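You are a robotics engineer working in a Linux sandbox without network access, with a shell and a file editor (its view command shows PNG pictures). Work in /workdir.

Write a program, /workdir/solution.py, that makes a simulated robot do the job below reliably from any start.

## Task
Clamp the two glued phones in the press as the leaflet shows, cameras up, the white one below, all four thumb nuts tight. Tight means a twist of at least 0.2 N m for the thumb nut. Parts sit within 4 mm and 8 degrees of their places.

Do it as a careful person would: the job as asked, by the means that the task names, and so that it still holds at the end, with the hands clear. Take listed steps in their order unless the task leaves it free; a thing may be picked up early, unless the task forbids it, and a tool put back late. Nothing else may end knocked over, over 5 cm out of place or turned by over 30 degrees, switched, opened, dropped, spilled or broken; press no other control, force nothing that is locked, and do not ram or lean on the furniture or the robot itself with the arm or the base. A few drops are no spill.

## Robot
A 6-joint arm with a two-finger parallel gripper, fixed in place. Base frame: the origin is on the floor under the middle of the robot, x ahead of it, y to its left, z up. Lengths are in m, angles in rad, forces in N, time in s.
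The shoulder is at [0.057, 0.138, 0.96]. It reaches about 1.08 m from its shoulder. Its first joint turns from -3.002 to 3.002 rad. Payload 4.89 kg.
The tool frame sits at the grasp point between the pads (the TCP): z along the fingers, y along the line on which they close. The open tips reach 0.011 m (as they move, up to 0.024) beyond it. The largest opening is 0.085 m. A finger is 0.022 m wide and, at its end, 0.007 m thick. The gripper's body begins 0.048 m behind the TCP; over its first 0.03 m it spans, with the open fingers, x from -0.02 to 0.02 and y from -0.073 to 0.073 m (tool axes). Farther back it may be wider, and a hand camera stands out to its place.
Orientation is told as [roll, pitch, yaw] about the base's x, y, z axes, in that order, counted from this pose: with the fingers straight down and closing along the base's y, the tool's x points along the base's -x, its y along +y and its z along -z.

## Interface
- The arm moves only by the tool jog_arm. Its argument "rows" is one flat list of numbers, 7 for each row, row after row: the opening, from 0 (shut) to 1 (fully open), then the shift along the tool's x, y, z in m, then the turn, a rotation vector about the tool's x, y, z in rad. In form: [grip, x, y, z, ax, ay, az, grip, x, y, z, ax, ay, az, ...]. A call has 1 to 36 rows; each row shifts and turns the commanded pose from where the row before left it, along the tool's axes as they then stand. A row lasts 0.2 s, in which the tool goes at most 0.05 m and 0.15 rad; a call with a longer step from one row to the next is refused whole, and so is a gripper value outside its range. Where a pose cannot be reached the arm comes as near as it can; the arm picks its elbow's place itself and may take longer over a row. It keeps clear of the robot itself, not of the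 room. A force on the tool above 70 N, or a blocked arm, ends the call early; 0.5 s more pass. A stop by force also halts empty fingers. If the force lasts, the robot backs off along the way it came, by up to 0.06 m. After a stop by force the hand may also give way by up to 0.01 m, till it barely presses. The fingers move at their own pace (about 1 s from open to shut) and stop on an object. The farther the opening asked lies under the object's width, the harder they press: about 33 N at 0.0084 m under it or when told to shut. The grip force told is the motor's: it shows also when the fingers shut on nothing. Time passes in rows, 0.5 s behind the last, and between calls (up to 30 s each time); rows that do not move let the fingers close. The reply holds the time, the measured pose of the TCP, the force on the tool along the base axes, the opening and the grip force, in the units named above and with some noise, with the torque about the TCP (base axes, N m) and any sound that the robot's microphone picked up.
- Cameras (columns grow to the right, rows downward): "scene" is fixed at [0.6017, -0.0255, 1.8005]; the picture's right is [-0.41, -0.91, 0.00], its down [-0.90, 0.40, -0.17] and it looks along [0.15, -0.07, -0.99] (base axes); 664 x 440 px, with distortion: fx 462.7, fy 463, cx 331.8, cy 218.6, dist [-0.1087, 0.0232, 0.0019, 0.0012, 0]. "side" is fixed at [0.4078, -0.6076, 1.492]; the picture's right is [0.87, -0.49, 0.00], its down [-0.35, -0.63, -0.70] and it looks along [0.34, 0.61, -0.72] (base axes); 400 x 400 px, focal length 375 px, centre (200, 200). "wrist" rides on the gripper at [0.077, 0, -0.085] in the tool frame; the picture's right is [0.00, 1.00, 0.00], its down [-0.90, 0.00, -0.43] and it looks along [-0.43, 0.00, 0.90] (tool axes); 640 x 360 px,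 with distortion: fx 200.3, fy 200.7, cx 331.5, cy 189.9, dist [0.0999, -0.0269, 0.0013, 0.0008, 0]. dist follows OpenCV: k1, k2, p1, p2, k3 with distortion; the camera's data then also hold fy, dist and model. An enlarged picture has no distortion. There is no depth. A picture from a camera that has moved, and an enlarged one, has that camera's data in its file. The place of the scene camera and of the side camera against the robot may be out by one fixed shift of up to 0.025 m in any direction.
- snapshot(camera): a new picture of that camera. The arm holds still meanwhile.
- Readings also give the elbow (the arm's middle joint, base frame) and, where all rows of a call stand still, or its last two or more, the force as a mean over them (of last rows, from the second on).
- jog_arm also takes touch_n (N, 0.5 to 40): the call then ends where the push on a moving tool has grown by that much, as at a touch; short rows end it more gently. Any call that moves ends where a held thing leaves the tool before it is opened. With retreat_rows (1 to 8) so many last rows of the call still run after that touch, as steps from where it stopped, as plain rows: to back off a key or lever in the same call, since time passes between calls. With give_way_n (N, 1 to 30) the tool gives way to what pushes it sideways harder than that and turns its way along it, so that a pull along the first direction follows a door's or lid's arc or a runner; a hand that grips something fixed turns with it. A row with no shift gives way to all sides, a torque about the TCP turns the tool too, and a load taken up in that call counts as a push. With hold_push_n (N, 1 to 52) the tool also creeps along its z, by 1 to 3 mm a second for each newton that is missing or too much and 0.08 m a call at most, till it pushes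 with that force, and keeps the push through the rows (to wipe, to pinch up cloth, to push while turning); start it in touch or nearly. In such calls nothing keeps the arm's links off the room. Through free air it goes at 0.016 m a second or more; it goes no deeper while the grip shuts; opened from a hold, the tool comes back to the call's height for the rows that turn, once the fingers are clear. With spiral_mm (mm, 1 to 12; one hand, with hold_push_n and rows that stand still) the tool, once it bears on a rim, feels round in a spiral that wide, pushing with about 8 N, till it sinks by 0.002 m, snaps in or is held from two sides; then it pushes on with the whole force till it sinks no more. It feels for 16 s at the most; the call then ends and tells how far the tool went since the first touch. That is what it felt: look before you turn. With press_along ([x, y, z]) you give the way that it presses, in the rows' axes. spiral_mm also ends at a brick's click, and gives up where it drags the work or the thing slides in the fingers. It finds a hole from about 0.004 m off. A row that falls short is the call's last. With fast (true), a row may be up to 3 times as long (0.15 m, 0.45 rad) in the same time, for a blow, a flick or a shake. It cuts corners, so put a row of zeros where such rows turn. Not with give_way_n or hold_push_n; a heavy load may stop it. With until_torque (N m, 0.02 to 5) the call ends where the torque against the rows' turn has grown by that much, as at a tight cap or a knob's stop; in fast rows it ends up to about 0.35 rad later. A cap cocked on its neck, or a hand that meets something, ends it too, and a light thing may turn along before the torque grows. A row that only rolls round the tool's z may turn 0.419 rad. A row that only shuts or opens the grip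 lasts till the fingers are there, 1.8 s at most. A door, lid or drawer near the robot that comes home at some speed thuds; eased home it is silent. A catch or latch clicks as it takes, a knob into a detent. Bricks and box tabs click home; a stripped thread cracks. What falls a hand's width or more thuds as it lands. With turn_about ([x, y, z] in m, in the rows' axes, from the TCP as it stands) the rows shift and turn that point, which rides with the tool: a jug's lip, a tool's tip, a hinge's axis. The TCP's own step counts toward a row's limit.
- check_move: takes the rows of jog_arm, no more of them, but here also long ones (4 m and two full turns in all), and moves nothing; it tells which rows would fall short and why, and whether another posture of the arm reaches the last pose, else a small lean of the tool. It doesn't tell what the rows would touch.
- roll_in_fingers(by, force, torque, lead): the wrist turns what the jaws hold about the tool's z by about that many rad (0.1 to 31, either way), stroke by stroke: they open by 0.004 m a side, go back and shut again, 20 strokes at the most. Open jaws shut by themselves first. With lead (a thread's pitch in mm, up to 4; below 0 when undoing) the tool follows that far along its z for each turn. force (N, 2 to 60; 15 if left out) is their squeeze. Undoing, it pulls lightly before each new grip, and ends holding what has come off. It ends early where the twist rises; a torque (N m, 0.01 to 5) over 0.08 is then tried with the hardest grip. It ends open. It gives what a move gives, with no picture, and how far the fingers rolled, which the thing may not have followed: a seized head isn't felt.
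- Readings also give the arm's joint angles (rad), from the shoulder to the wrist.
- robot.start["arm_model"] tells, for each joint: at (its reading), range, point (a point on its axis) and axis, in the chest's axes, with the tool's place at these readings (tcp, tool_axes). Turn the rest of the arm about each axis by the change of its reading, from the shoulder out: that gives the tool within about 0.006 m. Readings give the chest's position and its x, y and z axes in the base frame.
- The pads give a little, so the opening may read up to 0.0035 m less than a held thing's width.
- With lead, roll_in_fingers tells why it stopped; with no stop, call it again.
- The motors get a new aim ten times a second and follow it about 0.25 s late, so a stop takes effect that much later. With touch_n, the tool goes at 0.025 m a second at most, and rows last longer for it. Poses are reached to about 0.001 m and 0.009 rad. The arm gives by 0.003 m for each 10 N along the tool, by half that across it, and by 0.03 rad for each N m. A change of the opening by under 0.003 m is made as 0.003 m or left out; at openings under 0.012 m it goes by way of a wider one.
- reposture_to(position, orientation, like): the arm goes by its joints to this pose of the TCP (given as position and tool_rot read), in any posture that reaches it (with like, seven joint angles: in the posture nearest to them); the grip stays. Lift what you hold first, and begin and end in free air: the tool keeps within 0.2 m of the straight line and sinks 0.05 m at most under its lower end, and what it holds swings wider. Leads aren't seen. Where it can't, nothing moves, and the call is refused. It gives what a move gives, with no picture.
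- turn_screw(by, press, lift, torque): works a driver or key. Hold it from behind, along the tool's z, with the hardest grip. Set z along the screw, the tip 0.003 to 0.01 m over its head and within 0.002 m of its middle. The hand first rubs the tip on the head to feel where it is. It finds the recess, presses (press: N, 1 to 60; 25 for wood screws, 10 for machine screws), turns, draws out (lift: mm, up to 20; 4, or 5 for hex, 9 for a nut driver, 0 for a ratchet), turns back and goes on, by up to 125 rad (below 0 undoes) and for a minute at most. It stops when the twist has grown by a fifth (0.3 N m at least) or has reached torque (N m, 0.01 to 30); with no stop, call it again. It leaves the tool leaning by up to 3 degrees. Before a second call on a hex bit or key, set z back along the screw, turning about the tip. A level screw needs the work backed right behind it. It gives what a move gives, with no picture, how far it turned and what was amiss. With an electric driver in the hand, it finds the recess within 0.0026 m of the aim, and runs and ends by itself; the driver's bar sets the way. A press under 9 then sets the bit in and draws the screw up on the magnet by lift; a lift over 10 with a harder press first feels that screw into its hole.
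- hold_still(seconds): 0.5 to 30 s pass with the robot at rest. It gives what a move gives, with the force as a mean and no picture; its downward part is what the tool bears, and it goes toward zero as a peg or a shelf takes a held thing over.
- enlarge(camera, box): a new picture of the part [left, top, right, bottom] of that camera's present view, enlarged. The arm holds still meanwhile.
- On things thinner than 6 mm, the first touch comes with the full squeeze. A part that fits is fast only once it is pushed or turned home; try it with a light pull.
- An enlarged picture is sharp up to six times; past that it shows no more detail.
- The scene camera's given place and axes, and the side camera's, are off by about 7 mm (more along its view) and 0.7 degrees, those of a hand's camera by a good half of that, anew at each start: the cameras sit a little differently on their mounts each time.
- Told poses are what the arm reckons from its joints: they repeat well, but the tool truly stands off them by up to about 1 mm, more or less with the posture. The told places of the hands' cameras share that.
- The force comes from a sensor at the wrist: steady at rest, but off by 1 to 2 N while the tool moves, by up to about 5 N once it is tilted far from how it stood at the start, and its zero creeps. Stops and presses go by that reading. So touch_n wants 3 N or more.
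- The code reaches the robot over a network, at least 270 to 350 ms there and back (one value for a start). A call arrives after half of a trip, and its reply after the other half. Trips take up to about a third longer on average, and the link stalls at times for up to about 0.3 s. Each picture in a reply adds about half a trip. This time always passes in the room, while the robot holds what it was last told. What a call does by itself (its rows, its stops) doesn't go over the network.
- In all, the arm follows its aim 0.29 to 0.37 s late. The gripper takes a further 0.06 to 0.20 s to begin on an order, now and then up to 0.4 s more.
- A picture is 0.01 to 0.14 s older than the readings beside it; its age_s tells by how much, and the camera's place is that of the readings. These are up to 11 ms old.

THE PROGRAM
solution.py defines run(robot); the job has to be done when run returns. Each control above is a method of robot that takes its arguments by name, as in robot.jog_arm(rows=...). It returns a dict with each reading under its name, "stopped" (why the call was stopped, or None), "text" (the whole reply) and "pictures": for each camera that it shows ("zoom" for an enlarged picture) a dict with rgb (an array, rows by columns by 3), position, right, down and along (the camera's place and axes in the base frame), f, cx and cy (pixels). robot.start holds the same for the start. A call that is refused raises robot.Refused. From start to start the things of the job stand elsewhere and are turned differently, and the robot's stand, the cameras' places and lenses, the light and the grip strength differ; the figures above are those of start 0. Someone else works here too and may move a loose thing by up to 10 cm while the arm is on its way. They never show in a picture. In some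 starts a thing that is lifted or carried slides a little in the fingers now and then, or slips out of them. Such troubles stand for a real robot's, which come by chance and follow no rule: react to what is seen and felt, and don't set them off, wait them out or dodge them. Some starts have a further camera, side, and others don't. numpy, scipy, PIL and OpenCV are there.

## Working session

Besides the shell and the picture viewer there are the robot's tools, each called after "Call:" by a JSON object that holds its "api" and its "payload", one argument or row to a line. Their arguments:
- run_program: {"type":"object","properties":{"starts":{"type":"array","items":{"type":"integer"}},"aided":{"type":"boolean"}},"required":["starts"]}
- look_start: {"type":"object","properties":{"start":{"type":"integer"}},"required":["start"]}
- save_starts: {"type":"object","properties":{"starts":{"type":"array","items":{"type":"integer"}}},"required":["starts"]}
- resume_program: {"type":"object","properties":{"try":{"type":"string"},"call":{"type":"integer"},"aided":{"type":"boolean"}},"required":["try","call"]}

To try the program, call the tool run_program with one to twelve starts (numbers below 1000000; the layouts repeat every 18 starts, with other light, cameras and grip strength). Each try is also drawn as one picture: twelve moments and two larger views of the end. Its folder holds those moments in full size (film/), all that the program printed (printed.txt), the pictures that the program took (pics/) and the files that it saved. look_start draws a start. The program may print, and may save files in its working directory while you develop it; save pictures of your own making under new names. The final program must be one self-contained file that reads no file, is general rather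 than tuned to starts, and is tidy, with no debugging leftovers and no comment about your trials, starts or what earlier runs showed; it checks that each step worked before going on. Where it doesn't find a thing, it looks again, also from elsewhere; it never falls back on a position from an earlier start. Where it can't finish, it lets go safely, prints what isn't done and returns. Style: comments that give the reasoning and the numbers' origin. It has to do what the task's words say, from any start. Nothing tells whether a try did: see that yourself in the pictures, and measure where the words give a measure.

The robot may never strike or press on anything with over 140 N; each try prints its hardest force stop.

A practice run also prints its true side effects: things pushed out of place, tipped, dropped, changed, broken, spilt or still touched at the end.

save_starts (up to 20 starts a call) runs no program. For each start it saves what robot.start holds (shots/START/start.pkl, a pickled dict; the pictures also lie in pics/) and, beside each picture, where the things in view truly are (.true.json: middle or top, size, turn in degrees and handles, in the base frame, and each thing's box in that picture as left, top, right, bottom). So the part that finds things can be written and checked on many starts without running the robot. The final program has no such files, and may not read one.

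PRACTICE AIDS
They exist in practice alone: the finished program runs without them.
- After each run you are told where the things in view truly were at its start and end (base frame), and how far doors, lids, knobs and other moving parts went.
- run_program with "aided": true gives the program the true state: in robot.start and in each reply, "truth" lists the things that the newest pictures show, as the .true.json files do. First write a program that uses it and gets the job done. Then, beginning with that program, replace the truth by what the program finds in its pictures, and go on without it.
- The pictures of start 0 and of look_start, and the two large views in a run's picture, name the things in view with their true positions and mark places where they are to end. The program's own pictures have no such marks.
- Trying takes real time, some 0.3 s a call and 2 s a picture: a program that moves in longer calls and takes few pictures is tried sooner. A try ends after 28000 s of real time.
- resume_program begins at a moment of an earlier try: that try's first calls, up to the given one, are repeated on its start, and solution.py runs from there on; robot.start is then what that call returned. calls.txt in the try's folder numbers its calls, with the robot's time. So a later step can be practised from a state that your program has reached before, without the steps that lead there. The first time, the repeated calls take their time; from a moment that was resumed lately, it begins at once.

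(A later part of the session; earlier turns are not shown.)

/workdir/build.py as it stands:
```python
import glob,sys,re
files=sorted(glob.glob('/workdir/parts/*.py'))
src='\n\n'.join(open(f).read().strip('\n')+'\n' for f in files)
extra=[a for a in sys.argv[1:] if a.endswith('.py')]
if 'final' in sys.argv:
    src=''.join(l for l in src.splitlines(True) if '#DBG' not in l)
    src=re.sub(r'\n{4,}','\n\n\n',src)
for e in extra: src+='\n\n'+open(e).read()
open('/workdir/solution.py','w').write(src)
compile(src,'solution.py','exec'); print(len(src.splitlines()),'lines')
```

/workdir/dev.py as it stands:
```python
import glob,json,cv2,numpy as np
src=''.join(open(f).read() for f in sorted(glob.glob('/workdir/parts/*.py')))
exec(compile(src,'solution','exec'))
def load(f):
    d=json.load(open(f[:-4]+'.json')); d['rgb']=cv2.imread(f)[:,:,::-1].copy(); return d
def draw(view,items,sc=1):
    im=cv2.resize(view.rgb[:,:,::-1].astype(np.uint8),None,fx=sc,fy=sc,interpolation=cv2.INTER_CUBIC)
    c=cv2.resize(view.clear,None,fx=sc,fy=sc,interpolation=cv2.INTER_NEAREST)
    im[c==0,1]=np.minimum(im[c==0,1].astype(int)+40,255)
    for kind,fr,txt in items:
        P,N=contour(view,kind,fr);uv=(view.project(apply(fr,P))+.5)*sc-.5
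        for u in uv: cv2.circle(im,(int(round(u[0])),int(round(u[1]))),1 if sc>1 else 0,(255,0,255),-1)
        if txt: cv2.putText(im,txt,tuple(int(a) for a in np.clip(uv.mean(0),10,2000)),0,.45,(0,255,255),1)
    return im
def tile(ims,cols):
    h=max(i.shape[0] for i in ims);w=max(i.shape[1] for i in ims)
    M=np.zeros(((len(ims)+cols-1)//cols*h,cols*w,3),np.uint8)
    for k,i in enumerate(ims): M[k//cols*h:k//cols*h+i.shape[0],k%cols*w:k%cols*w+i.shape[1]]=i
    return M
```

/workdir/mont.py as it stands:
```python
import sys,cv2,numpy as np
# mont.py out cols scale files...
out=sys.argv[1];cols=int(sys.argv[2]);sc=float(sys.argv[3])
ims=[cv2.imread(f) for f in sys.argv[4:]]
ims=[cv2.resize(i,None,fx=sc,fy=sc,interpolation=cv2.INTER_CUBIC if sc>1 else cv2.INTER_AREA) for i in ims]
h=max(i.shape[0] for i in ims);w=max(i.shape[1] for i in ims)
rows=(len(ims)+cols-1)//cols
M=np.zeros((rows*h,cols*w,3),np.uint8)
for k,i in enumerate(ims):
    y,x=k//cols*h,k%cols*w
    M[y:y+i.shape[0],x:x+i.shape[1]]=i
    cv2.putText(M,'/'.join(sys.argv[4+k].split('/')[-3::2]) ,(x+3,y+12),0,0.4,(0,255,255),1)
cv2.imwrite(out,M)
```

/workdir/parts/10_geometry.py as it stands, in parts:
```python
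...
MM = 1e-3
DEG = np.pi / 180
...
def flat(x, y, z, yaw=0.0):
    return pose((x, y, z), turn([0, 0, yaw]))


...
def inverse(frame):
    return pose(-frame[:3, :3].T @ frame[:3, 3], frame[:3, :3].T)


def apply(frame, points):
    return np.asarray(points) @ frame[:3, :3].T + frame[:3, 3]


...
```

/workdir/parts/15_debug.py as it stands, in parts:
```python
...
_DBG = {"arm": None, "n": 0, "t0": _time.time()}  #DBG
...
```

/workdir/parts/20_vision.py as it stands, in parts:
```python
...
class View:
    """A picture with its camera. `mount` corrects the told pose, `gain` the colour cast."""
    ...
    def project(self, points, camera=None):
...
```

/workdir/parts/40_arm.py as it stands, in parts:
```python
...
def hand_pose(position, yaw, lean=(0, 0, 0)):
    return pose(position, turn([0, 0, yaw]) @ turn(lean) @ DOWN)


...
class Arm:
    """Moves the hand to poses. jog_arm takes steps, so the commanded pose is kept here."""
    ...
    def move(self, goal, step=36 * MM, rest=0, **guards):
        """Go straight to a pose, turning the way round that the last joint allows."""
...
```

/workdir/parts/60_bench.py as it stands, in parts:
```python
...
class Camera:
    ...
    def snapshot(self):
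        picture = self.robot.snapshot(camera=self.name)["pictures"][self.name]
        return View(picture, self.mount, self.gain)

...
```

View /tmp/m.png

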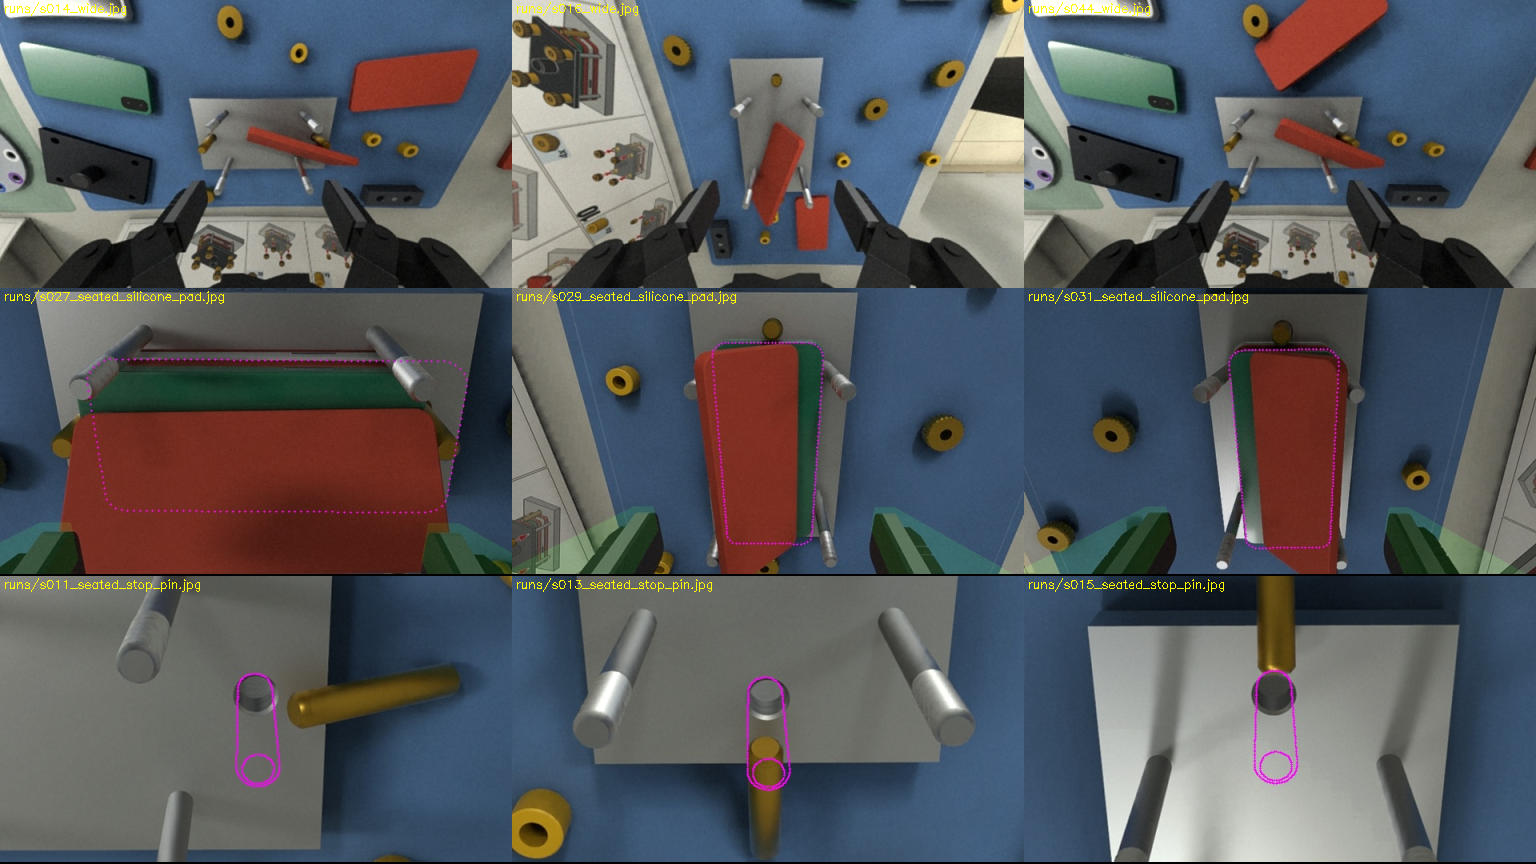

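```bash
cd /workdir && grep -A32 "mount green" runs/012_start12/log.txt | cut -c1-150; tail -12 runs/012_start12/gaps.txt; tail -6 runs/012_start12/calls.txt
```

```text
 194.7 === mount green phone real 300
 194.7   pose of 190 cost 0.8 gap 24.6 beyond 31 yaw/lean 87.0 [0. 0. 0.] spare 0.251 j6 -2.19
 197.4 sight green phone 0.9 [-0.   0.2  0.1] [ 0.   0.  -0.8] s020
 197.4   pose of 190 cost 0.8 gap 24.6 beyond 31 yaw/lean 87.0 [0. 0. 0.] spare 0.251 j6 -2.17
 199.9 sight green phone 0.91 [-1.3  0.3  0.1] [0.  0.  0.1] s021
 205.4 gripped 0.0569 [-0.4  0.3 22.1] [-1.799e+02  1.000e-01  3.000e-01] [0.1, 0.0, 1.0]
 207.7   pose of 1 cost 6.2 gap 2.2 beyond -65 yaw/lean 90.0 [ 0. -0.  0.] spare 0.239 j6 -1.89
 210.4 held green phone 0.91 [ 1.3  0.  -0.4] [ 0.  -0.1  0.3]
 210.4   steady 0.85 [-0.7  0.2  0. ] [0.  0.5 0.1] s022
 210.4   pose of 1 cost 6.3 gap 2.2 beyond -65 yaw/lean 90.0 [ 0. -1.  0.] spare 0.238 j6 -1.89
 212.8 settle [-0.49  0.03 -0.61]
 215.4 settle [-0.09  0.03 -0.21]
 219.4 insert short 0.1 stopped in row 14: the force on the tool changed by as much as was asked; the commanded pose now lies on the row's line, as fa
 222.8 === mount silicone pad real 343
 222.8   pose of 78 cost 24.5 gap 47.1 beyond 115 yaw/lean -21.0 [  0. -15.   0.] spare 0.048 j6 0.50
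 226.2 sight silicone pad 0.86 [-0.1 -0.7  0.2] [0.  0.  0.1] s023
 226.2   pose of 78 cost 24.0 gap 47.1 beyond 115 yaw/lean -21.0 [ -0. -15.   0.] spare 0.047 j6 0.49
 230.8 sight silicone pad 0.97 [0.5 0.1 0.2] [ 0.  0. -0.] s024
 236.7 gripped 0.0547 [-14.9  -0.   30.2] [ 1.785e+02 -1.000e-01 -2.350e+01] [2.0, 0.6, 1.4]
 239.0   pose of 2 cost 11.0 gap 2.9 beyond -65 yaw/lean -90.0 [ -0. -15.   0.] spare 0.244 j6 1.37
 242.1 held silicone pad 0.97 [-0.3  0.2 -0.4] [ 0.  -0.3  0.1]
 242.1   steady 0.95 [-0.4  0.2 -0.1] [ 0.  -0.4  0.1] s025
 242.1   pose of 2 cost 11.1 gap 2.8 beyond -65 yaw/lean -90.0 [ -0. -15.   0.] spare 0.244 j6 1.37
 244.5 settle [-0.15  1.18  3.76]
 247.2 settle [0.12 0.83 0.2 ]
 249.8 settle [ 0.07 -0.15  0.7 ]
 251.3 insert short 42.2 stopped in row 4: the force on the tool changed by as much as was asked; the commanded pose now lies on the row's line, as fa
 251.3   pose of 2 cost 11.1 gap 2.8 beyond -65 yaw/lean -90.0 [ -0. -15.   0.] spare 0.244 j6 1.37
 254.0 held silicone pad 0.95 [ 0.2  0.  -0.6] [-0.  -2.7  0. ]
 254.0   steady 0.6 [0.5 0.3 0. ] [-0.  -0.3 -0.6] s026
 254.0   pose of 2 cost 9.2 gap 2.7 beyond -65 yaw/lean -90.0 [ -0. -12.   0.] spare 0.244 j6 1.35
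 256.4 settle [-0.15  0.57  2.19]
 259.1 settle [-0.    0.12  0.34]
268.2 [0.41 0.1  0.34] [ 4.6  1.5 -1. ] False [0.2, 1.8, 5.9]
269.5 [ -9.44   0.29 -44.6 ] [ 5.  -2.5  1. ] True [0.6, -0.4, 4.9]
271.1 [ 0.02 -0.5   2.12] [0.5 7.2 0.7] False [0.6, -0.1, -0.8]
272.2 [ 0.14  0.1  -0.01] [2.  6.5 0.9] False [0.8, -0.3, -0.9]
274.6 [-0.13  0.32 -2.42] [-3.9 -2.6  0.4] False [0.2, 0.0, 6.3]
275.8 [-0.23 -0.38  0.24] [-3.9 -2.6  0.4] False [0.9, -0.3, 5.3]
277.3 [ 0.03  0.22 -0.52] [-3.9 -1.6  0.4] False [0.5, 0.9, 6.4]
278.7 [ -8.18   0.32 -44.36] [-3.9 -8.6  0.4] True [-0.1, -0.1, 5.6]
280.2 [-0.23 -0.48  2.52] [ 4.1  6.  -0.7] False [0.9, 0.2, -0.9]
282.7 [-0.04  0.11 -0.2 ] [ 2.9  3.4 -0.6] False [0.5, 1.2, -0.6]
284.6 [ -4.68   3.11 -17.64] [-60.   -7.7   5.1] False [-4.1, 1.1, 39.0]
286.1 [ -5.42   4.2  -18.32] [-65.7  -7.   11.9] True [-0.8, 0.1, 4.6]
160 277.3 s jog_arm
161 278.7 s jog_arm
162 280.2 s jog_arm
163 282.7 s jog_arm
164 284.6 s jog_arm
165 286.1 s jog_arm
```

View /workdir/runs/012_start12/film.png

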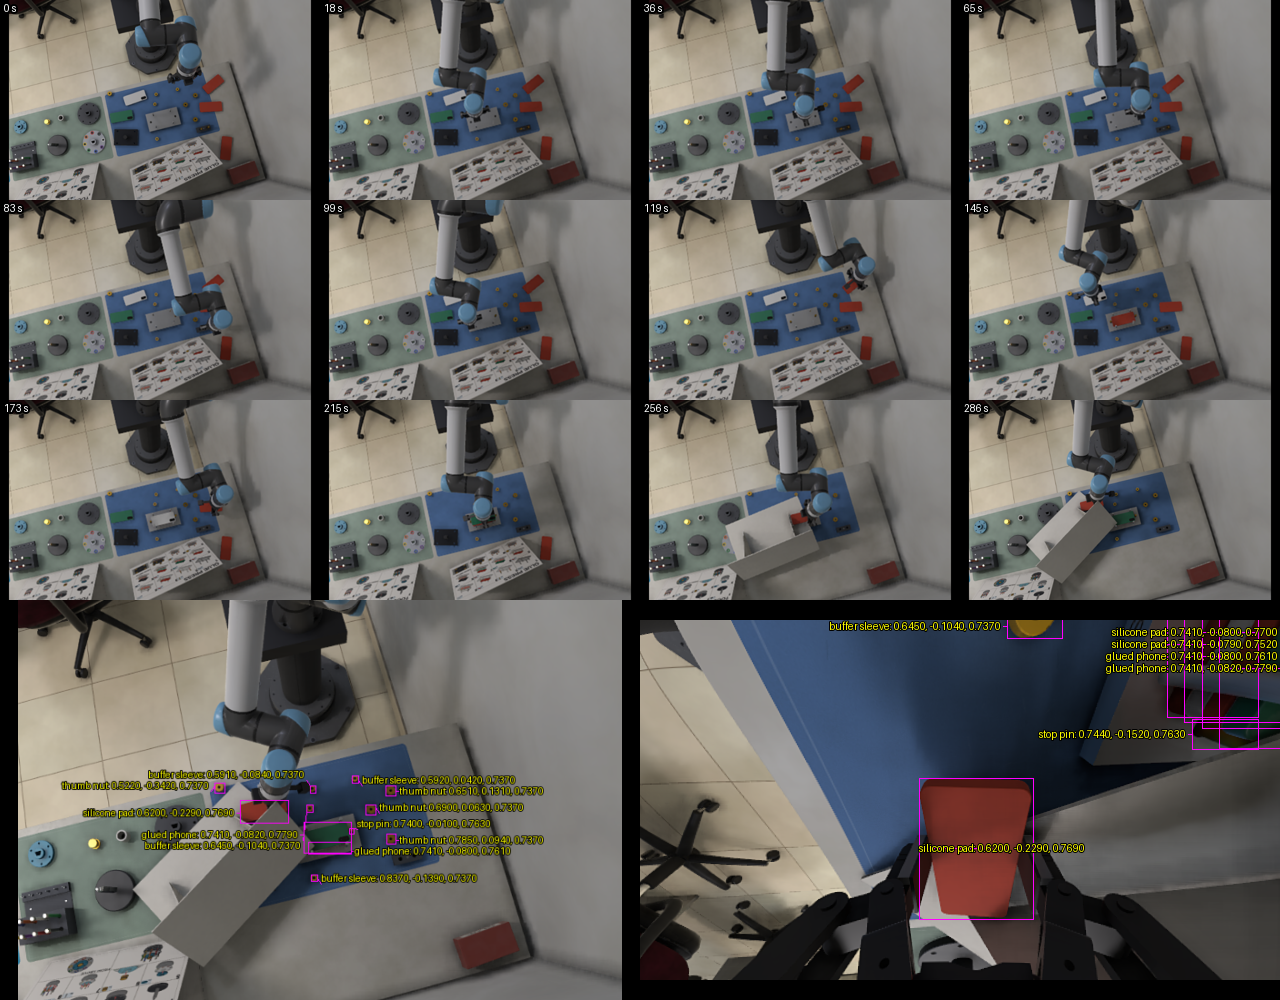

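```bash
cd /workdir && python3 - <<'EOF'
import json,glob,numpy as np,pickle
for i in range(18):
    names={}
    for f in glob.glob(f'shots/{i}/pics/*.true.json'):
        for t in json.load(open(f))['things']: names.setdefault(t['name'],t)
    if i==0: print(list(names))
    st=pickle.load(open(f'shots/{i}/start.pkl','rb'))
    pins=[t for t in json.load(open(glob.glob(f'shots/{i}/pics/*scene*.true.json')[0]))['things'] if t['name']=='stop pin']
    print(i,st['position'],st['tool_rot'],st['joint angles'],[ (n,t['centre'],t['size'],t['yaw']) for n,t in names.items() if 'leaf' in n or 'base' in n])
print(st['arm_model']['range'])
EOF
cat runs/012_start4/calls.txt
```

```text
['silicone pad', 'glued phone', 'press plate', 'stop pin', 'buffer sleeve', 'thumb nut']
0 [0.5412, 0.1467, 1.0081] [0.002, 0.0, 0.002] [0.024, 0.038, 0.0, 1.883, 1.922, 1.569, 0.024] []
1 [0.4894, -0.3047, 1.0481] [-0.002, 0.0, 0.0] [-0.874, 0.066, 0.0, 1.745, 1.813, 1.573, -0.873] []
2 [0.5338, -0.0655, 1.0188] [0.0, 0.0, 0.0] [-0.422, -0.03, 0.0, 1.923, 1.894, 1.571, -0.422] []
3 [0.5013, -0.268, 1.0725] [0.002, 0.002, 0.002] [-0.808, 0.031, 0.0, 1.719, 1.749, 1.571, -0.81] []
4 [0.5341, -0.1703, 1.0013] [0.0, 0.0, 0.0] [-0.614, 0.047, 0.0, 1.894, 1.939, 1.571, -0.613] []
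5 [0.5566, -0.0667, 1.0712] [0.0, 0.0, 0.0] [-0.405, -0.007, 0.0, 1.761, 1.754, 1.571, -0.405] []
6 [0.4836, -0.14, 1.0665] [0.0, 0.0, 0.0] [-0.625, -0.141, 0.0, 1.897, 1.758, 1.571, -0.625] []
7 [0.5151, -0.2063, 0.9998] [-0.002, -0.002, 0.002] [-0.696, 0.038, 0.0, 1.906, 1.946, 1.571, -0.698] []
8 [0.3229, 0.3473, 1.0229] [0.0, 0.0, 0.0] [0.609, -0.143, 0.0, 2.012, 1.871, 1.571, 0.609] []
9 [0.5495, 0.1096, 1.0442] [0.0, 0.0, 0.002] [-0.051, 0.01, 0.0, 1.817, 1.827, 1.571, -0.051] []
10 [0.4413, -0.2174, 0.9901] [-0.002, 0.0, 0.0] [-0.827, -0.103, 0.0, 2.068, 1.965, 1.573, -0.827] []
11 [0.5824, -0.0925, 1.041] [0.0, 0.002, 0.0] [-0.431, 0.082, 0.0, 1.749, 1.829, 1.571, -0.431] []
12 [0.6251, 0.0409, 1.0501] [0.0, -0.002, 0.002] [-0.168, 0.161, 0.0, 1.635, 1.798, 1.571, -0.168] []
13 [0.3506, 0.3192, 1.0541] [0.0, -0.002, 0.0] [0.517, -0.173, 0.0, 1.957, 1.784, 1.571, 0.517] []
14 [0.5603, -0.0226, 1.0758] [0.0, 0.0, 0.0] [-0.316, -0.009, 0.0, 1.752, 1.744, 1.571, -0.316] []
15 [0.4421, -0.3745, 1.0214] [0.002, 0.0, 0.0] [-1.028, 0.105, 0.0, 1.773, 1.878, 1.571, -1.028] []
16 [0.6041, 0.1535, 1.0469] [0.0, 0.002, 0.0] [0.035, 0.161, 0.0, 1.644, 1.803, 1.571, 0.035] []
17 [0.3812, 0.4099, 1.022] [-0.002, 0.0, 0.0] [0.646, 0.072, 0.0, 1.81, 1.881, 1.573, 0.646] []
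[[-2.96706, 2.96706], [-1.65806, 1.95477], [0.0, 0.0], [0.03491, 2.86234], [-1.15192, 4.76475], [-2.96706, 2.96706], [-3.05433, 3.05433]]
1 3.6 s jog_arm
2 4.8 s jog_arm
3 5.9 s jog_arm
```

View /workdir/runs/012_start4/film.png

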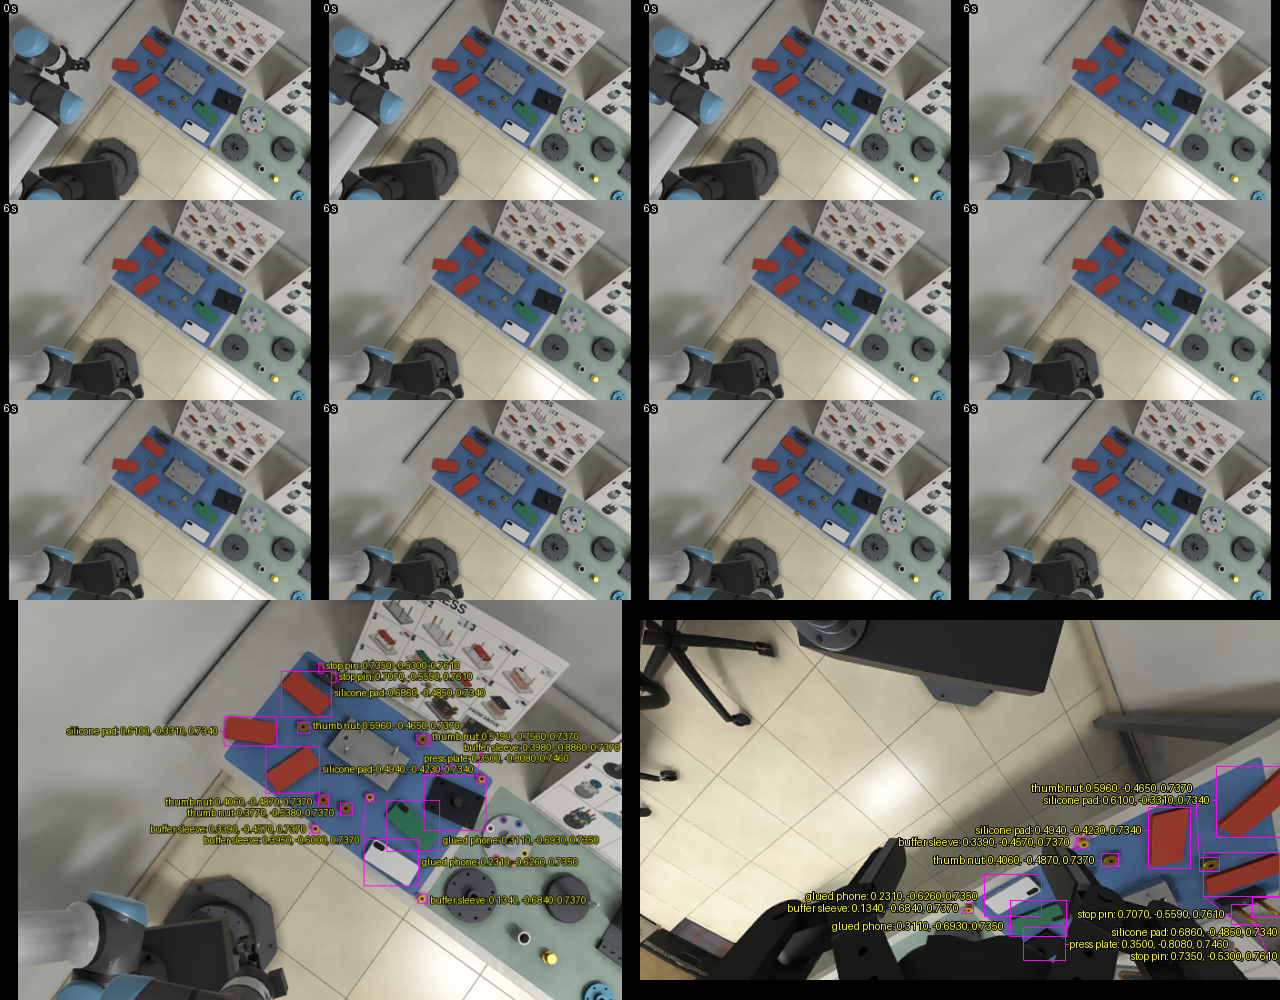

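```bash
cd /workdir && cat > x2.py <<'EOF'
def run(robot):
    arm = Arm(robot); _DBG["arm"]=arm
    def chk(goal):
        step = inverse(arm.aim) @ goal
        r = robot.check_move(rows=[1, *step[:3,3], *Rotation.from_matrix(step[:3,:3]).as_rotvec()])
        return r["text"][:260].replace("\n"," | ")
    for b in (-70,-85,-100):
        for rad in (.38,.46):
            spot = arm.shoulder + rad*np.array([np.cos(b*DEG), np.sin(b*DEG),0])
            print(b, rad, chk(hand_pose([*spot[:2], 1.0], b*DEG)))
    spot = arm.shoulder + .38*np.array([np.cos(-105*DEG), np.sin(-105*DEG),0])
    arm.move(hand_pose([*spot[:2], 1.0], -105*DEG))
    print(arm.reading["text"][:600])
    r = robot.snapshot(camera="scene")
    print([t for t in r["truth"] if "leaf" in t["name"] or "base" in t["name"] or "rack" in t["name"]], set(t["name"] for t in r["truth"]))
EOF
python3 build.py x2.py; grep -rh leaflet runs/*/printed.txt | head -3 | cut -c1-700
```

```text
1431 lines
```

Call:
{"api": "run_program", "payload": {
  "starts": [4],
  "aided": true
}}

```text
start 4: the program ran to its end; ended at 6 s after 8 calls; force stops 0; side effects: none; picture: runs/013_start4/film.png
truly, at the start (base frame, m): silicone pad middle [0.494, -0.423, 0.734], turned 116.0 degrees; glued phone middle [0.231, -0.626, 0.735], turned -131.0 degrees; silicone pad middle [0.61, -0.331, 0.734], turned -108.0 degrees; glued phone middle [0.311, -0.693, 0.735], turned -141.0 degrees; silicone pad middle [0.686, -0.485, 0.734], turned -140.0 degrees; press plate middle [0.35, -0.808, 0.746], turned -123.0 degrees; stop pin middle [0.735, -0.53, 0.761], turned -135.0 degrees; stop pin middle [0.707, -0.559, 0.761], turned -135.0 degrees; buffer sleeve middle [0.395, -0.6, 0.737], turned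 58.0 degrees; buffer sleeve middle [0.339, -0.457, 0.737], turned -126.0 degrees; buffer sleeve middle [0.398, -0.886, 0.737], turned -2.0 degrees; buffer sleeve middle [0.134, -0.684, 0.737], turned -60.0 degrees; thumb nut middle [0.596, -0.465, 0.737], turned 150.0 degrees; thumb nut middle [0.377, -0.538, 0.737], turned -100.0 degrees; thumb nut middle [0.519, -0.756, 0.737], turned 104.0 degrees; thumb nut middle [0.406, -0.487, 0.737], turned -23.0 degrees
truly, at the end (base frame, m): silicone pad middle [0.494, -0.423, 0.734], turned 116.0 degrees; glued phone middle [0.231, -0.626, 0.735], turned -131.0 degrees; silicone pad middle [0.61, -0.331, 0.734], turned -108.0 degrees; glued phone middle [0.311, -0.693, 0.735], turned -141.0 degrees; silicone pad middle [0.686, -0.485, 0.734], turned -140.0 degrees; press plate middle [0.35, -0.808, 0.746], turned -123.0 degrees; stop pin middle [0.735, -0.53, 0.761], turned -135.0 degrees; stop pin middle [0.707, -0.559, 0.761], turned -135.0 degrees; buffer sleeve middle [0.395, -0.6, 0.737], turned 58.0 degrees; buffer sleeve middle [0.339, -0.457, 0.737], turned -126.0 degrees; buffer sleeve middle [0.398, -0.886, 0.737], turned -2.0 degrees; buffer sleeve middle [0.134, -0.684, 0.737], turned -60.0 degrees; thumb nut middle [0.596, -0.465, 0.737], turned 150.0 degrees; thumb nut middle [0.377, -0.538, 0.737], turned -100.0 degrees; thumb nut middle [0.519, -0.756, 0.737], turned 104.0 degrees; thumb nut middle [0.406, -0.487, 0.737], turned -23.0 degrees
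-70 0.38 every row is in reach
-70 0.46 every row is in reach
-85 0.38 every row is in reach
-85 0.46 every row is in reach
-100 0.38 would fall short: row 1 (row 1: the arm would meet the robot's body; short by 0.102 m and 0.314 rad; no clear posture reaches the last pose from here; it does with the tool turned by [0.087, 0.524, 0.0] rad about the base axes)
-100 0.46 would fall short: row 1 (row 1: the arm would meet the robot's body; short by 0.117 m and 0.314 rad; no clear posture reaches the last pose from here; it does with the tool turned by [0.052, 0.262, 0.0] rad about the base axes)
time_s: 5.3
position: [0.0894, -0.3224, 1.0002]
tool_rot: [0.005, 0.002, -1.423]
contact_force: [0.0, 0.0, 0.4]
moment: [0.01, 0.0, 0.01]
gripper_width: 0.0853
gripper_force: 0.0
joint angles: [-1.909, -0.447, 0.0, 2.278, 1.827, 1.567, -0.489]
elbow: [0.1281, 0.171, 1.3431]
out of reach, approached as far as the arm can: row 14 (row 14: the arm would meet the robot's body; short by 0.028 m and 0.087 rad)
joints allow a turn about the tool's z of: [3.491, -2.443]
chest position: [0.0001, -0.0, 0.96]
chest axes: [[1.0, -0.0001, 0.0], [0.0001, 1.0, 0.0], [0.0, 0.0, 1.0]]
[] {'press plate', 'buffer sleeve', 'thumb nut', 'silicone pad', 'glued phone', 'stop pin'}
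```

```bash
cd /workdir && grep -rl leaflet runs shots start0 --include=*.json --include=*.txt 2>/dev/null | head; cat > t13.py <<'EOF'
exec(open('dev.py').read())
ims=[]
press=flat(.8406,-.0295,.7296,-np.pi/2)
for f in ('runs/010_start0/pics/002_scene.png','start0/pics/000_side.png'):
    v=View(load(f),np.eye(4)); sc=2 if 'scene' in f else 2.2
    im=draw(v,[],sc)
    def P(p): return tuple(int(a) for a in (v.project(apply(press,np.array(p)*MM))+.5)*sc)
    for u in range(-500,501,100):
        for w in range(-300,501,100):
            cv2.circle(im,P((u,w,0)),3,(0,0,255),-1); cv2.putText(im,f"{u//100},{w//100}",P((u,w,0)),0,.4,(0,0,255),1)
    ims.append(im)
cv2.imwrite('/tmp/m.png',np.hstack([ims[0][:880,200:1200],ims[1][:880]]))
EOF
python3 t13.py
```

```text
(no output)
```

View /tmp/m.png

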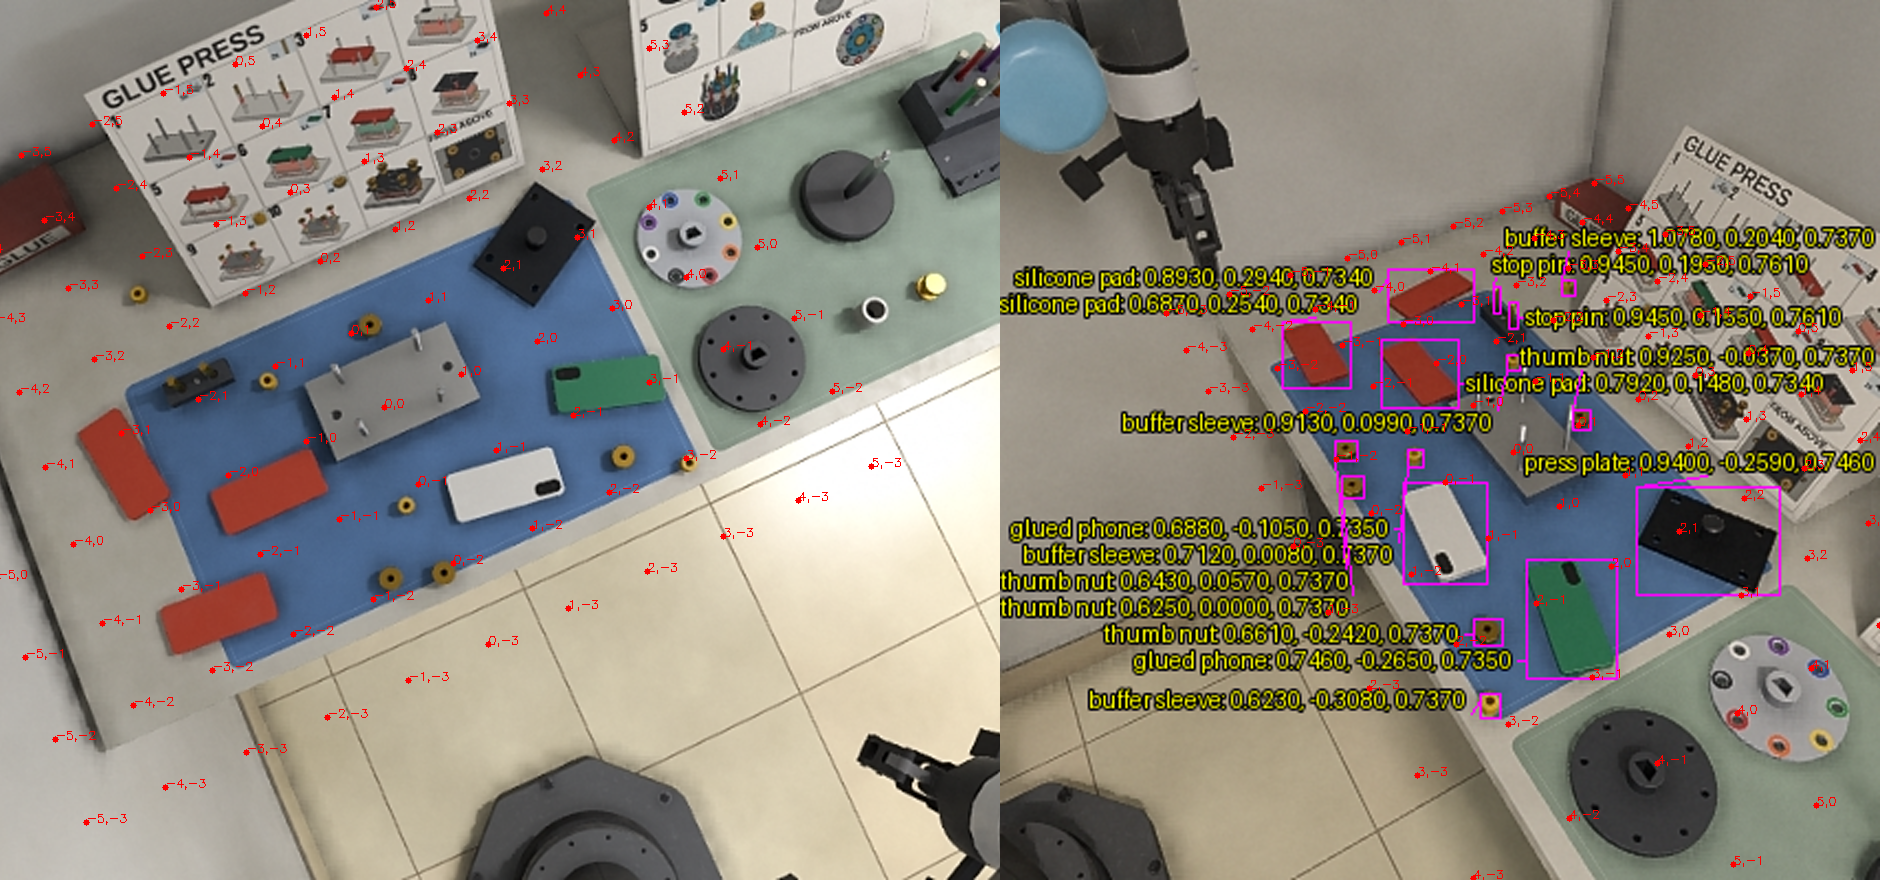

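```bash
cd /workdir && awk '$1>222 && $1<246' runs/012_start12/gaps.txt; python3 mont.py /tmp/m.png 3 0.9 runs/012_start12/s023*.jpg runs/012_start12/s024*.jpg runs/012_start12/s025*.jpg runs/012_start12/film/09*.png runs/012_start12/film/10*.png runs/012_start12/pics/002_scene.png
```

```text
222.8 [-0.1  -0.1   0.02] [ 0.5  1.4 -0.7] False [-0.2, 0.2, -0.3]
226.2 [-1.37 -0.14  0.04] [-2.   7.  -1.5] False [0.2, 0.0, 0.0]
229.1 [ 0.22 -0.67 -0.48] [-3.5  3.8  1.8] False [0.4, 0.3, -0.4]
230.8 [ 0.02 -0.97  0.05] [ 4.   1.8 -0.2] False [0.8, 0.7, -0.2]
232.6 [-0.35  0.02  0.35] [ 3.9 -0.2 -0.4] False [1.0, 0.1, 0.3]
234.6 [-0.45  0.08 -0.55] [ 3.9 -0.2 -0.4] False [0.7, 0.6, -0.1]
236.7 [-0.22  0.04 -1.24] [-1.  -0.1  0.7] False [2.0, 0.6, 1.4]
239.0 [ 0.5  -0.21  1.14] [-2.5  1.9  1.4] False [0.9, 0.7, -1.4]
242.1 [ 0.12 -0.87  0.8 ] [ 1.4 -0.   5.4] False [0.9, 0.4, -0.4]
244.5 [ 0.34 -0.47 -3.85] [-9.8 -4.8 -1.8] False [-0.2, 1.8, 8.4]
245.6 [ 0.52 -0.07  0.44] [-5.2 -1.8  0.1] False [1.4, 1.9, 6.6]
```

View /tmp/m.png

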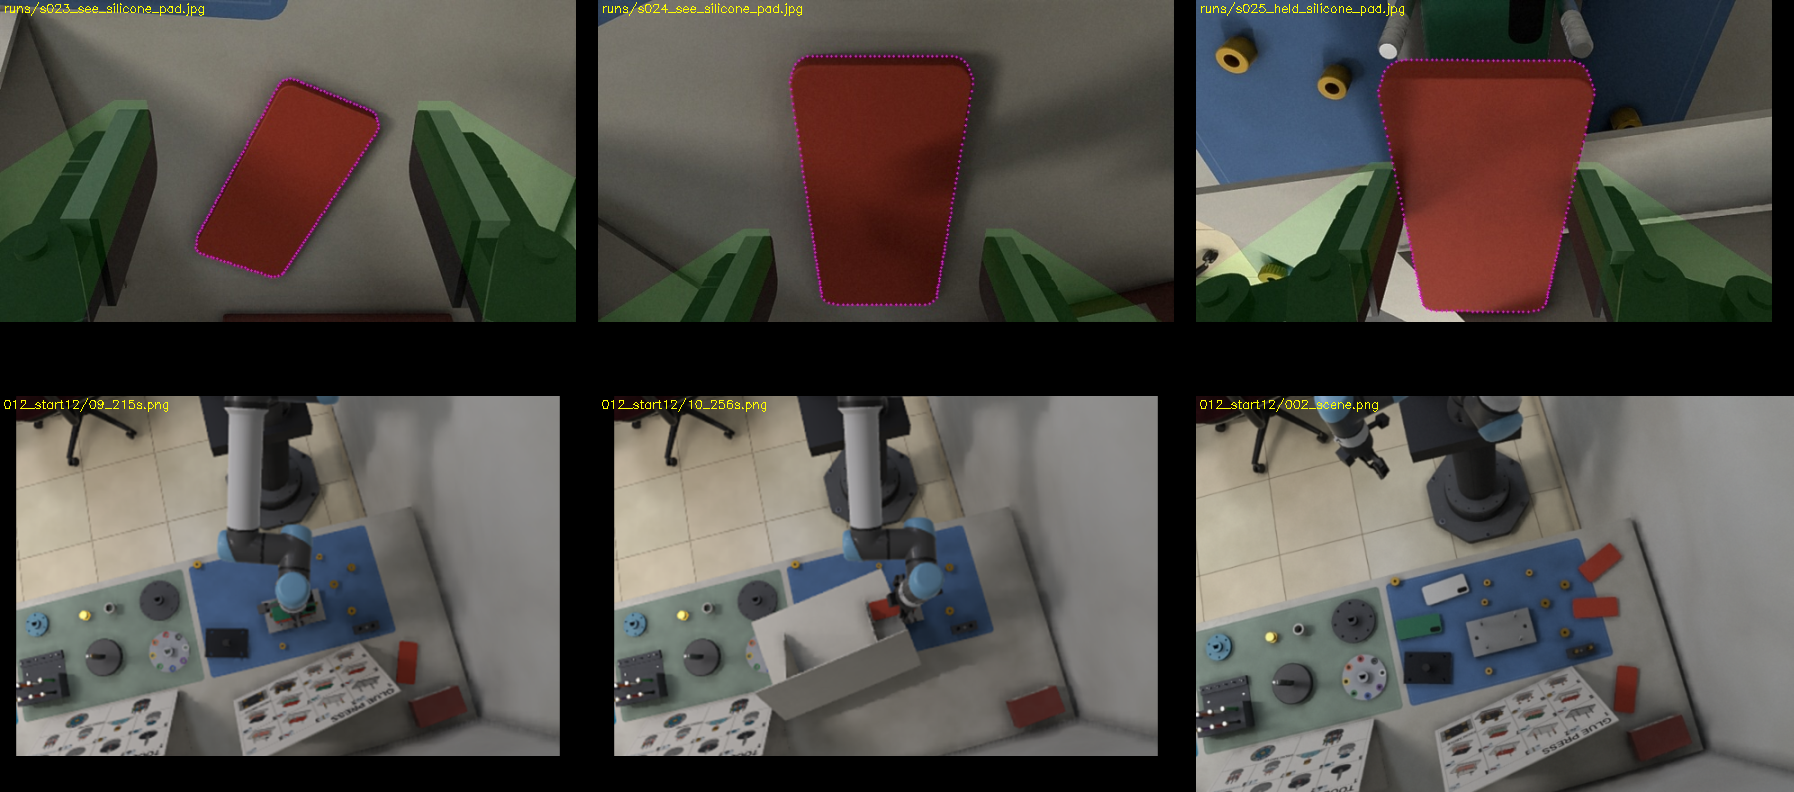

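```bash
cd /workdir && sed -n 1,25p t7.py | cut -c1-200; cat > t14.py <<'EOF'
exec(open('dev.py').read())
import pickle
ims=[]
for i in range(18):
    st=pickle.load(open(f'shots/{i}/start.pkl','rb'))
    th=json.load(open(glob.glob(f'shots/{i}/pics/*scene*.true.json')[0]))['things']
    pins=[t for t in th if t['name']=='stop pin']
    yaw=pins[0]['yaw']*DEG; c=np.mean([p['centre'] for p in pins],0)
    press=flat(c[0],c[1],.73,yaw)@flat(.195,-.105,0)
    v=View(st['pictures']['scene'],np.eye(4))
    U,V=np.meshgrid(np.arange(-520,520,2.8),np.arange(480,-260,-2.8))
    uv=v.project(apply(press,np.stack([U,V,0*U],-1)*MM)).astype(np.float32)
    im=cv2.remap(v.rgb[:,:,::-1],uv[...,0],uv[...,1],cv2.INTER_LINEAR).astype(np.uint8)
    for u in (-300,-200,-100,200,300): cv2.line(im,(int((u+520)/2.8),int(280/2.8)-3),(int((u+520)/2.8),int(280/2.8)+3),(0,0,255))
    cv2.putText(im,str(i),(3,15),0,.6,(0,255,255),2)
    ims.append(im)
cv2.imwrite('/tmp/m.png',tile(ims,5))
EOF
python3 t14.py
```

```text
from dev import *
import collections
REF=np.array([60,84,113.])
def logs(c):
    l=np.log(np.asarray(c,float)+6); return np.stack([l[...,0]-l[...,1],l[...,1]-l[...,2],l.mean(-1)],-1)
def matcol(rgb):
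    L=logs(rgb);m=(L[...,0]<-.17)&(L[...,0]>-.6)&(L[...,1]<-.14)&(L[...,1]>-.6)
    return np.median(rgb[m],0)
K={'silicone pad':PAD,'press plate':PLATE,'buffer sleeve':SLEEVE,'thumb nut':NUT,'stop pin':PIN}
def things(i):
    T=json.load(open(f'shots/{i}/pics/000_scene.true.json'))['things'];out=[];ph=[WHITE,GREEN]
    for t in T:
        k=ph.pop(0) if 'phone' in t['name'] else K.get(t['name'])
        if k: out.append((k,flat(*t['centre'][:2],t['foot_top_z'][0],t['yaw']*DEG),t))
    return out
if __name__=='__main__':
  S=collections.defaultdict(list)
  for i in range(18):
    p=load(f'shots/{i}/pics/000_scene.png');rgb=p['rgb'].astype(float);m=matcol(rgb);rgb=rgb*REF/m;S['mat raw'].append(logs(m))
    for k,F,t in things(i):
        if 'box' not in t or k is PIN: continue
        l,tp,r,b=t['box'];cx,cy=(l+r)//2,(tp+b)//2
        if k.round:
            px=rgb[tp:b,l:r].reshape(-1,3);L=logs(px);c=np.median(L[L[:,1]>np.percentile(L[:,1],70)],0)
        else: c=np.median(logs(rgb[cy-6:cy+6,cx-6:cx+6].reshape(-1,3)),0)
```

View /tmp/m.png

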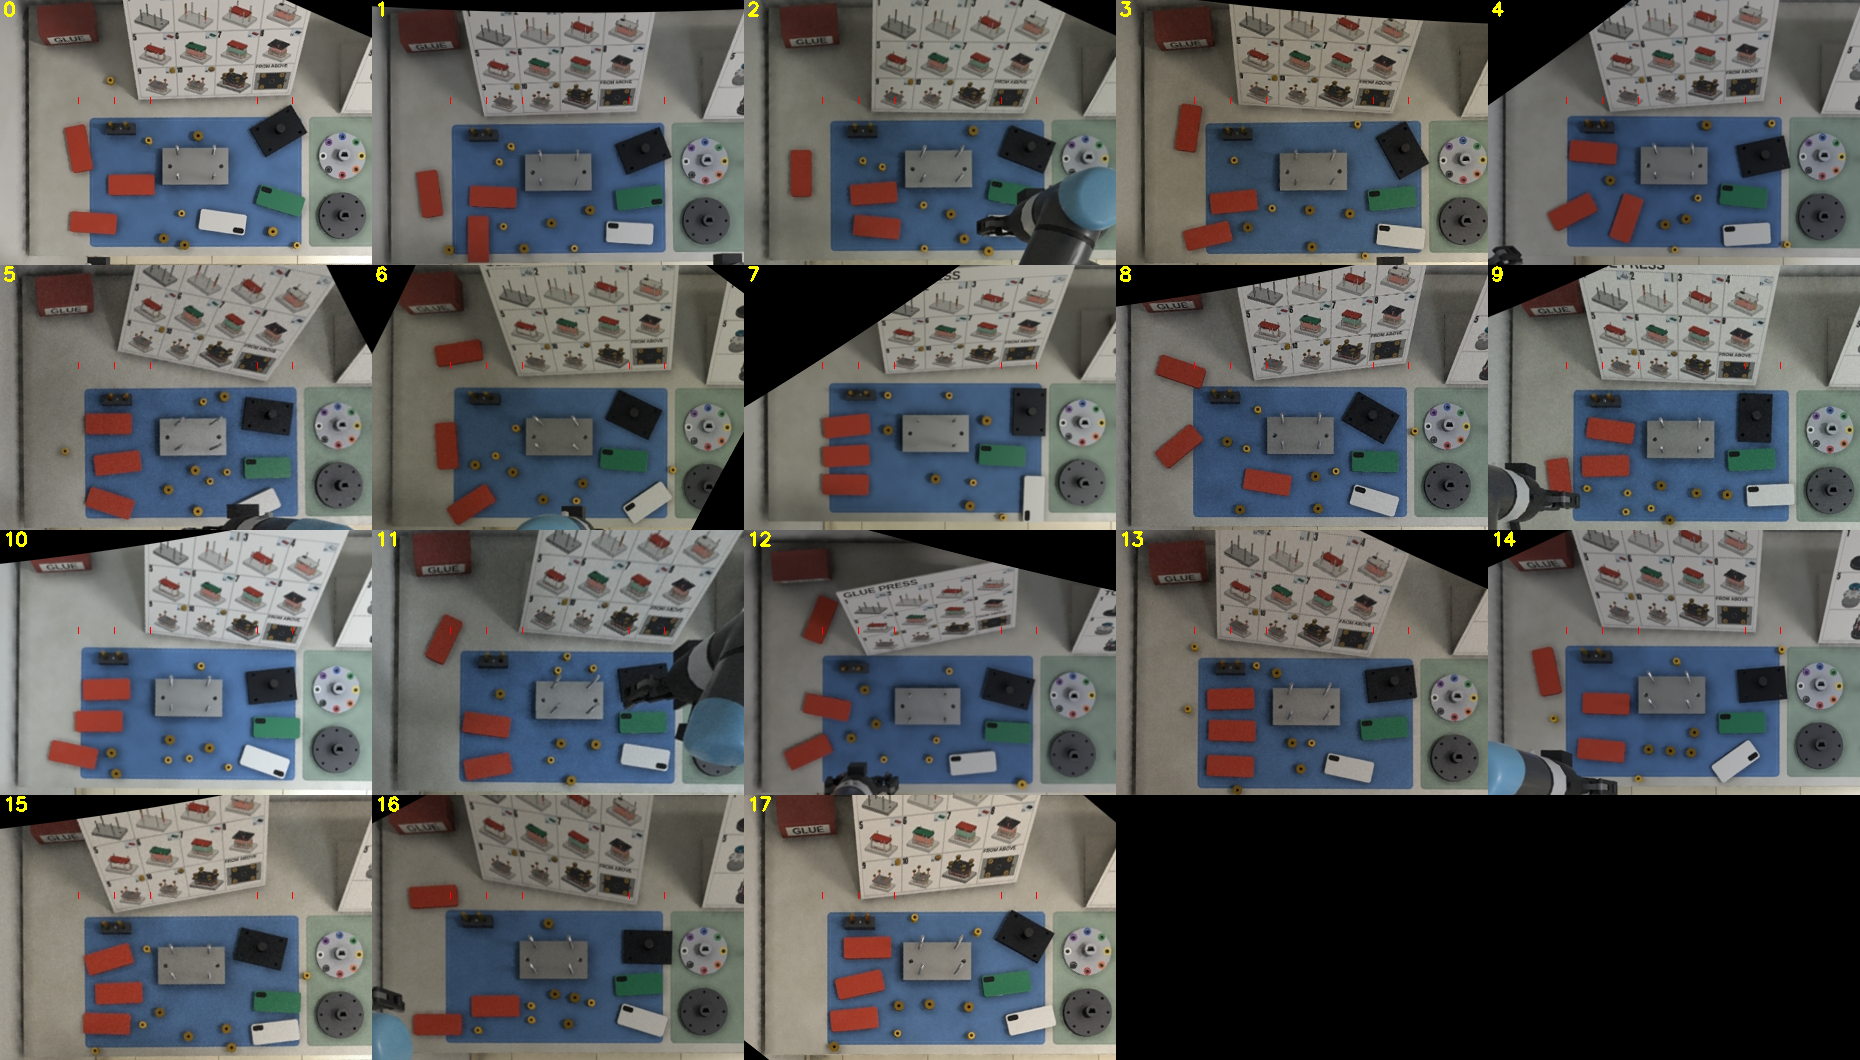

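```bash
cd /workdir
cat > t15.py <<'EOF'
exec(open('dev.py').read())
import pickle
from scipy.optimize import least_squares
press=flat(.8406,-.0295,.7296,-np.pi/2)
a=View(load('runs/010_start0/pics/002_scene.png'),np.eye(4)); b=View(load('runs/010_start0/pics/000_side.png'),np.eye(4))
for ua,ub in (((142,46),(311,58)),((361.5,82.5),(361,237))):
    r=least_squares(lambda p:np.r_[a.project(apply(press,p))-ua,b.project(apply(press,p))-ub],[0,.3,.1]); print(r.x/MM,r.fun)
r=least_squares(lambda p:a.project(apply(press,np.r_[p,0]))-(206,153),[0,.3]);print(r.x/MM)
r=least_squares(lambda p:a.project(apply(press,np.r_[p,0]))-(361.5,82.5),[0,.3]);print(r.x/MM)
EOF
python3 t15.py
```

```text
[-144.07474196  332.3632738   290.11735168] [-0.12348376  1.03568489  1.38183886 -0.42499488]
[270.63203076 198.24907861  33.82332094] [-0.04682441  0.31865619  0.29973914 -0.09071014]
[-142.24649562  200.80804938]
[280.06175599 213.2483567 ]
```

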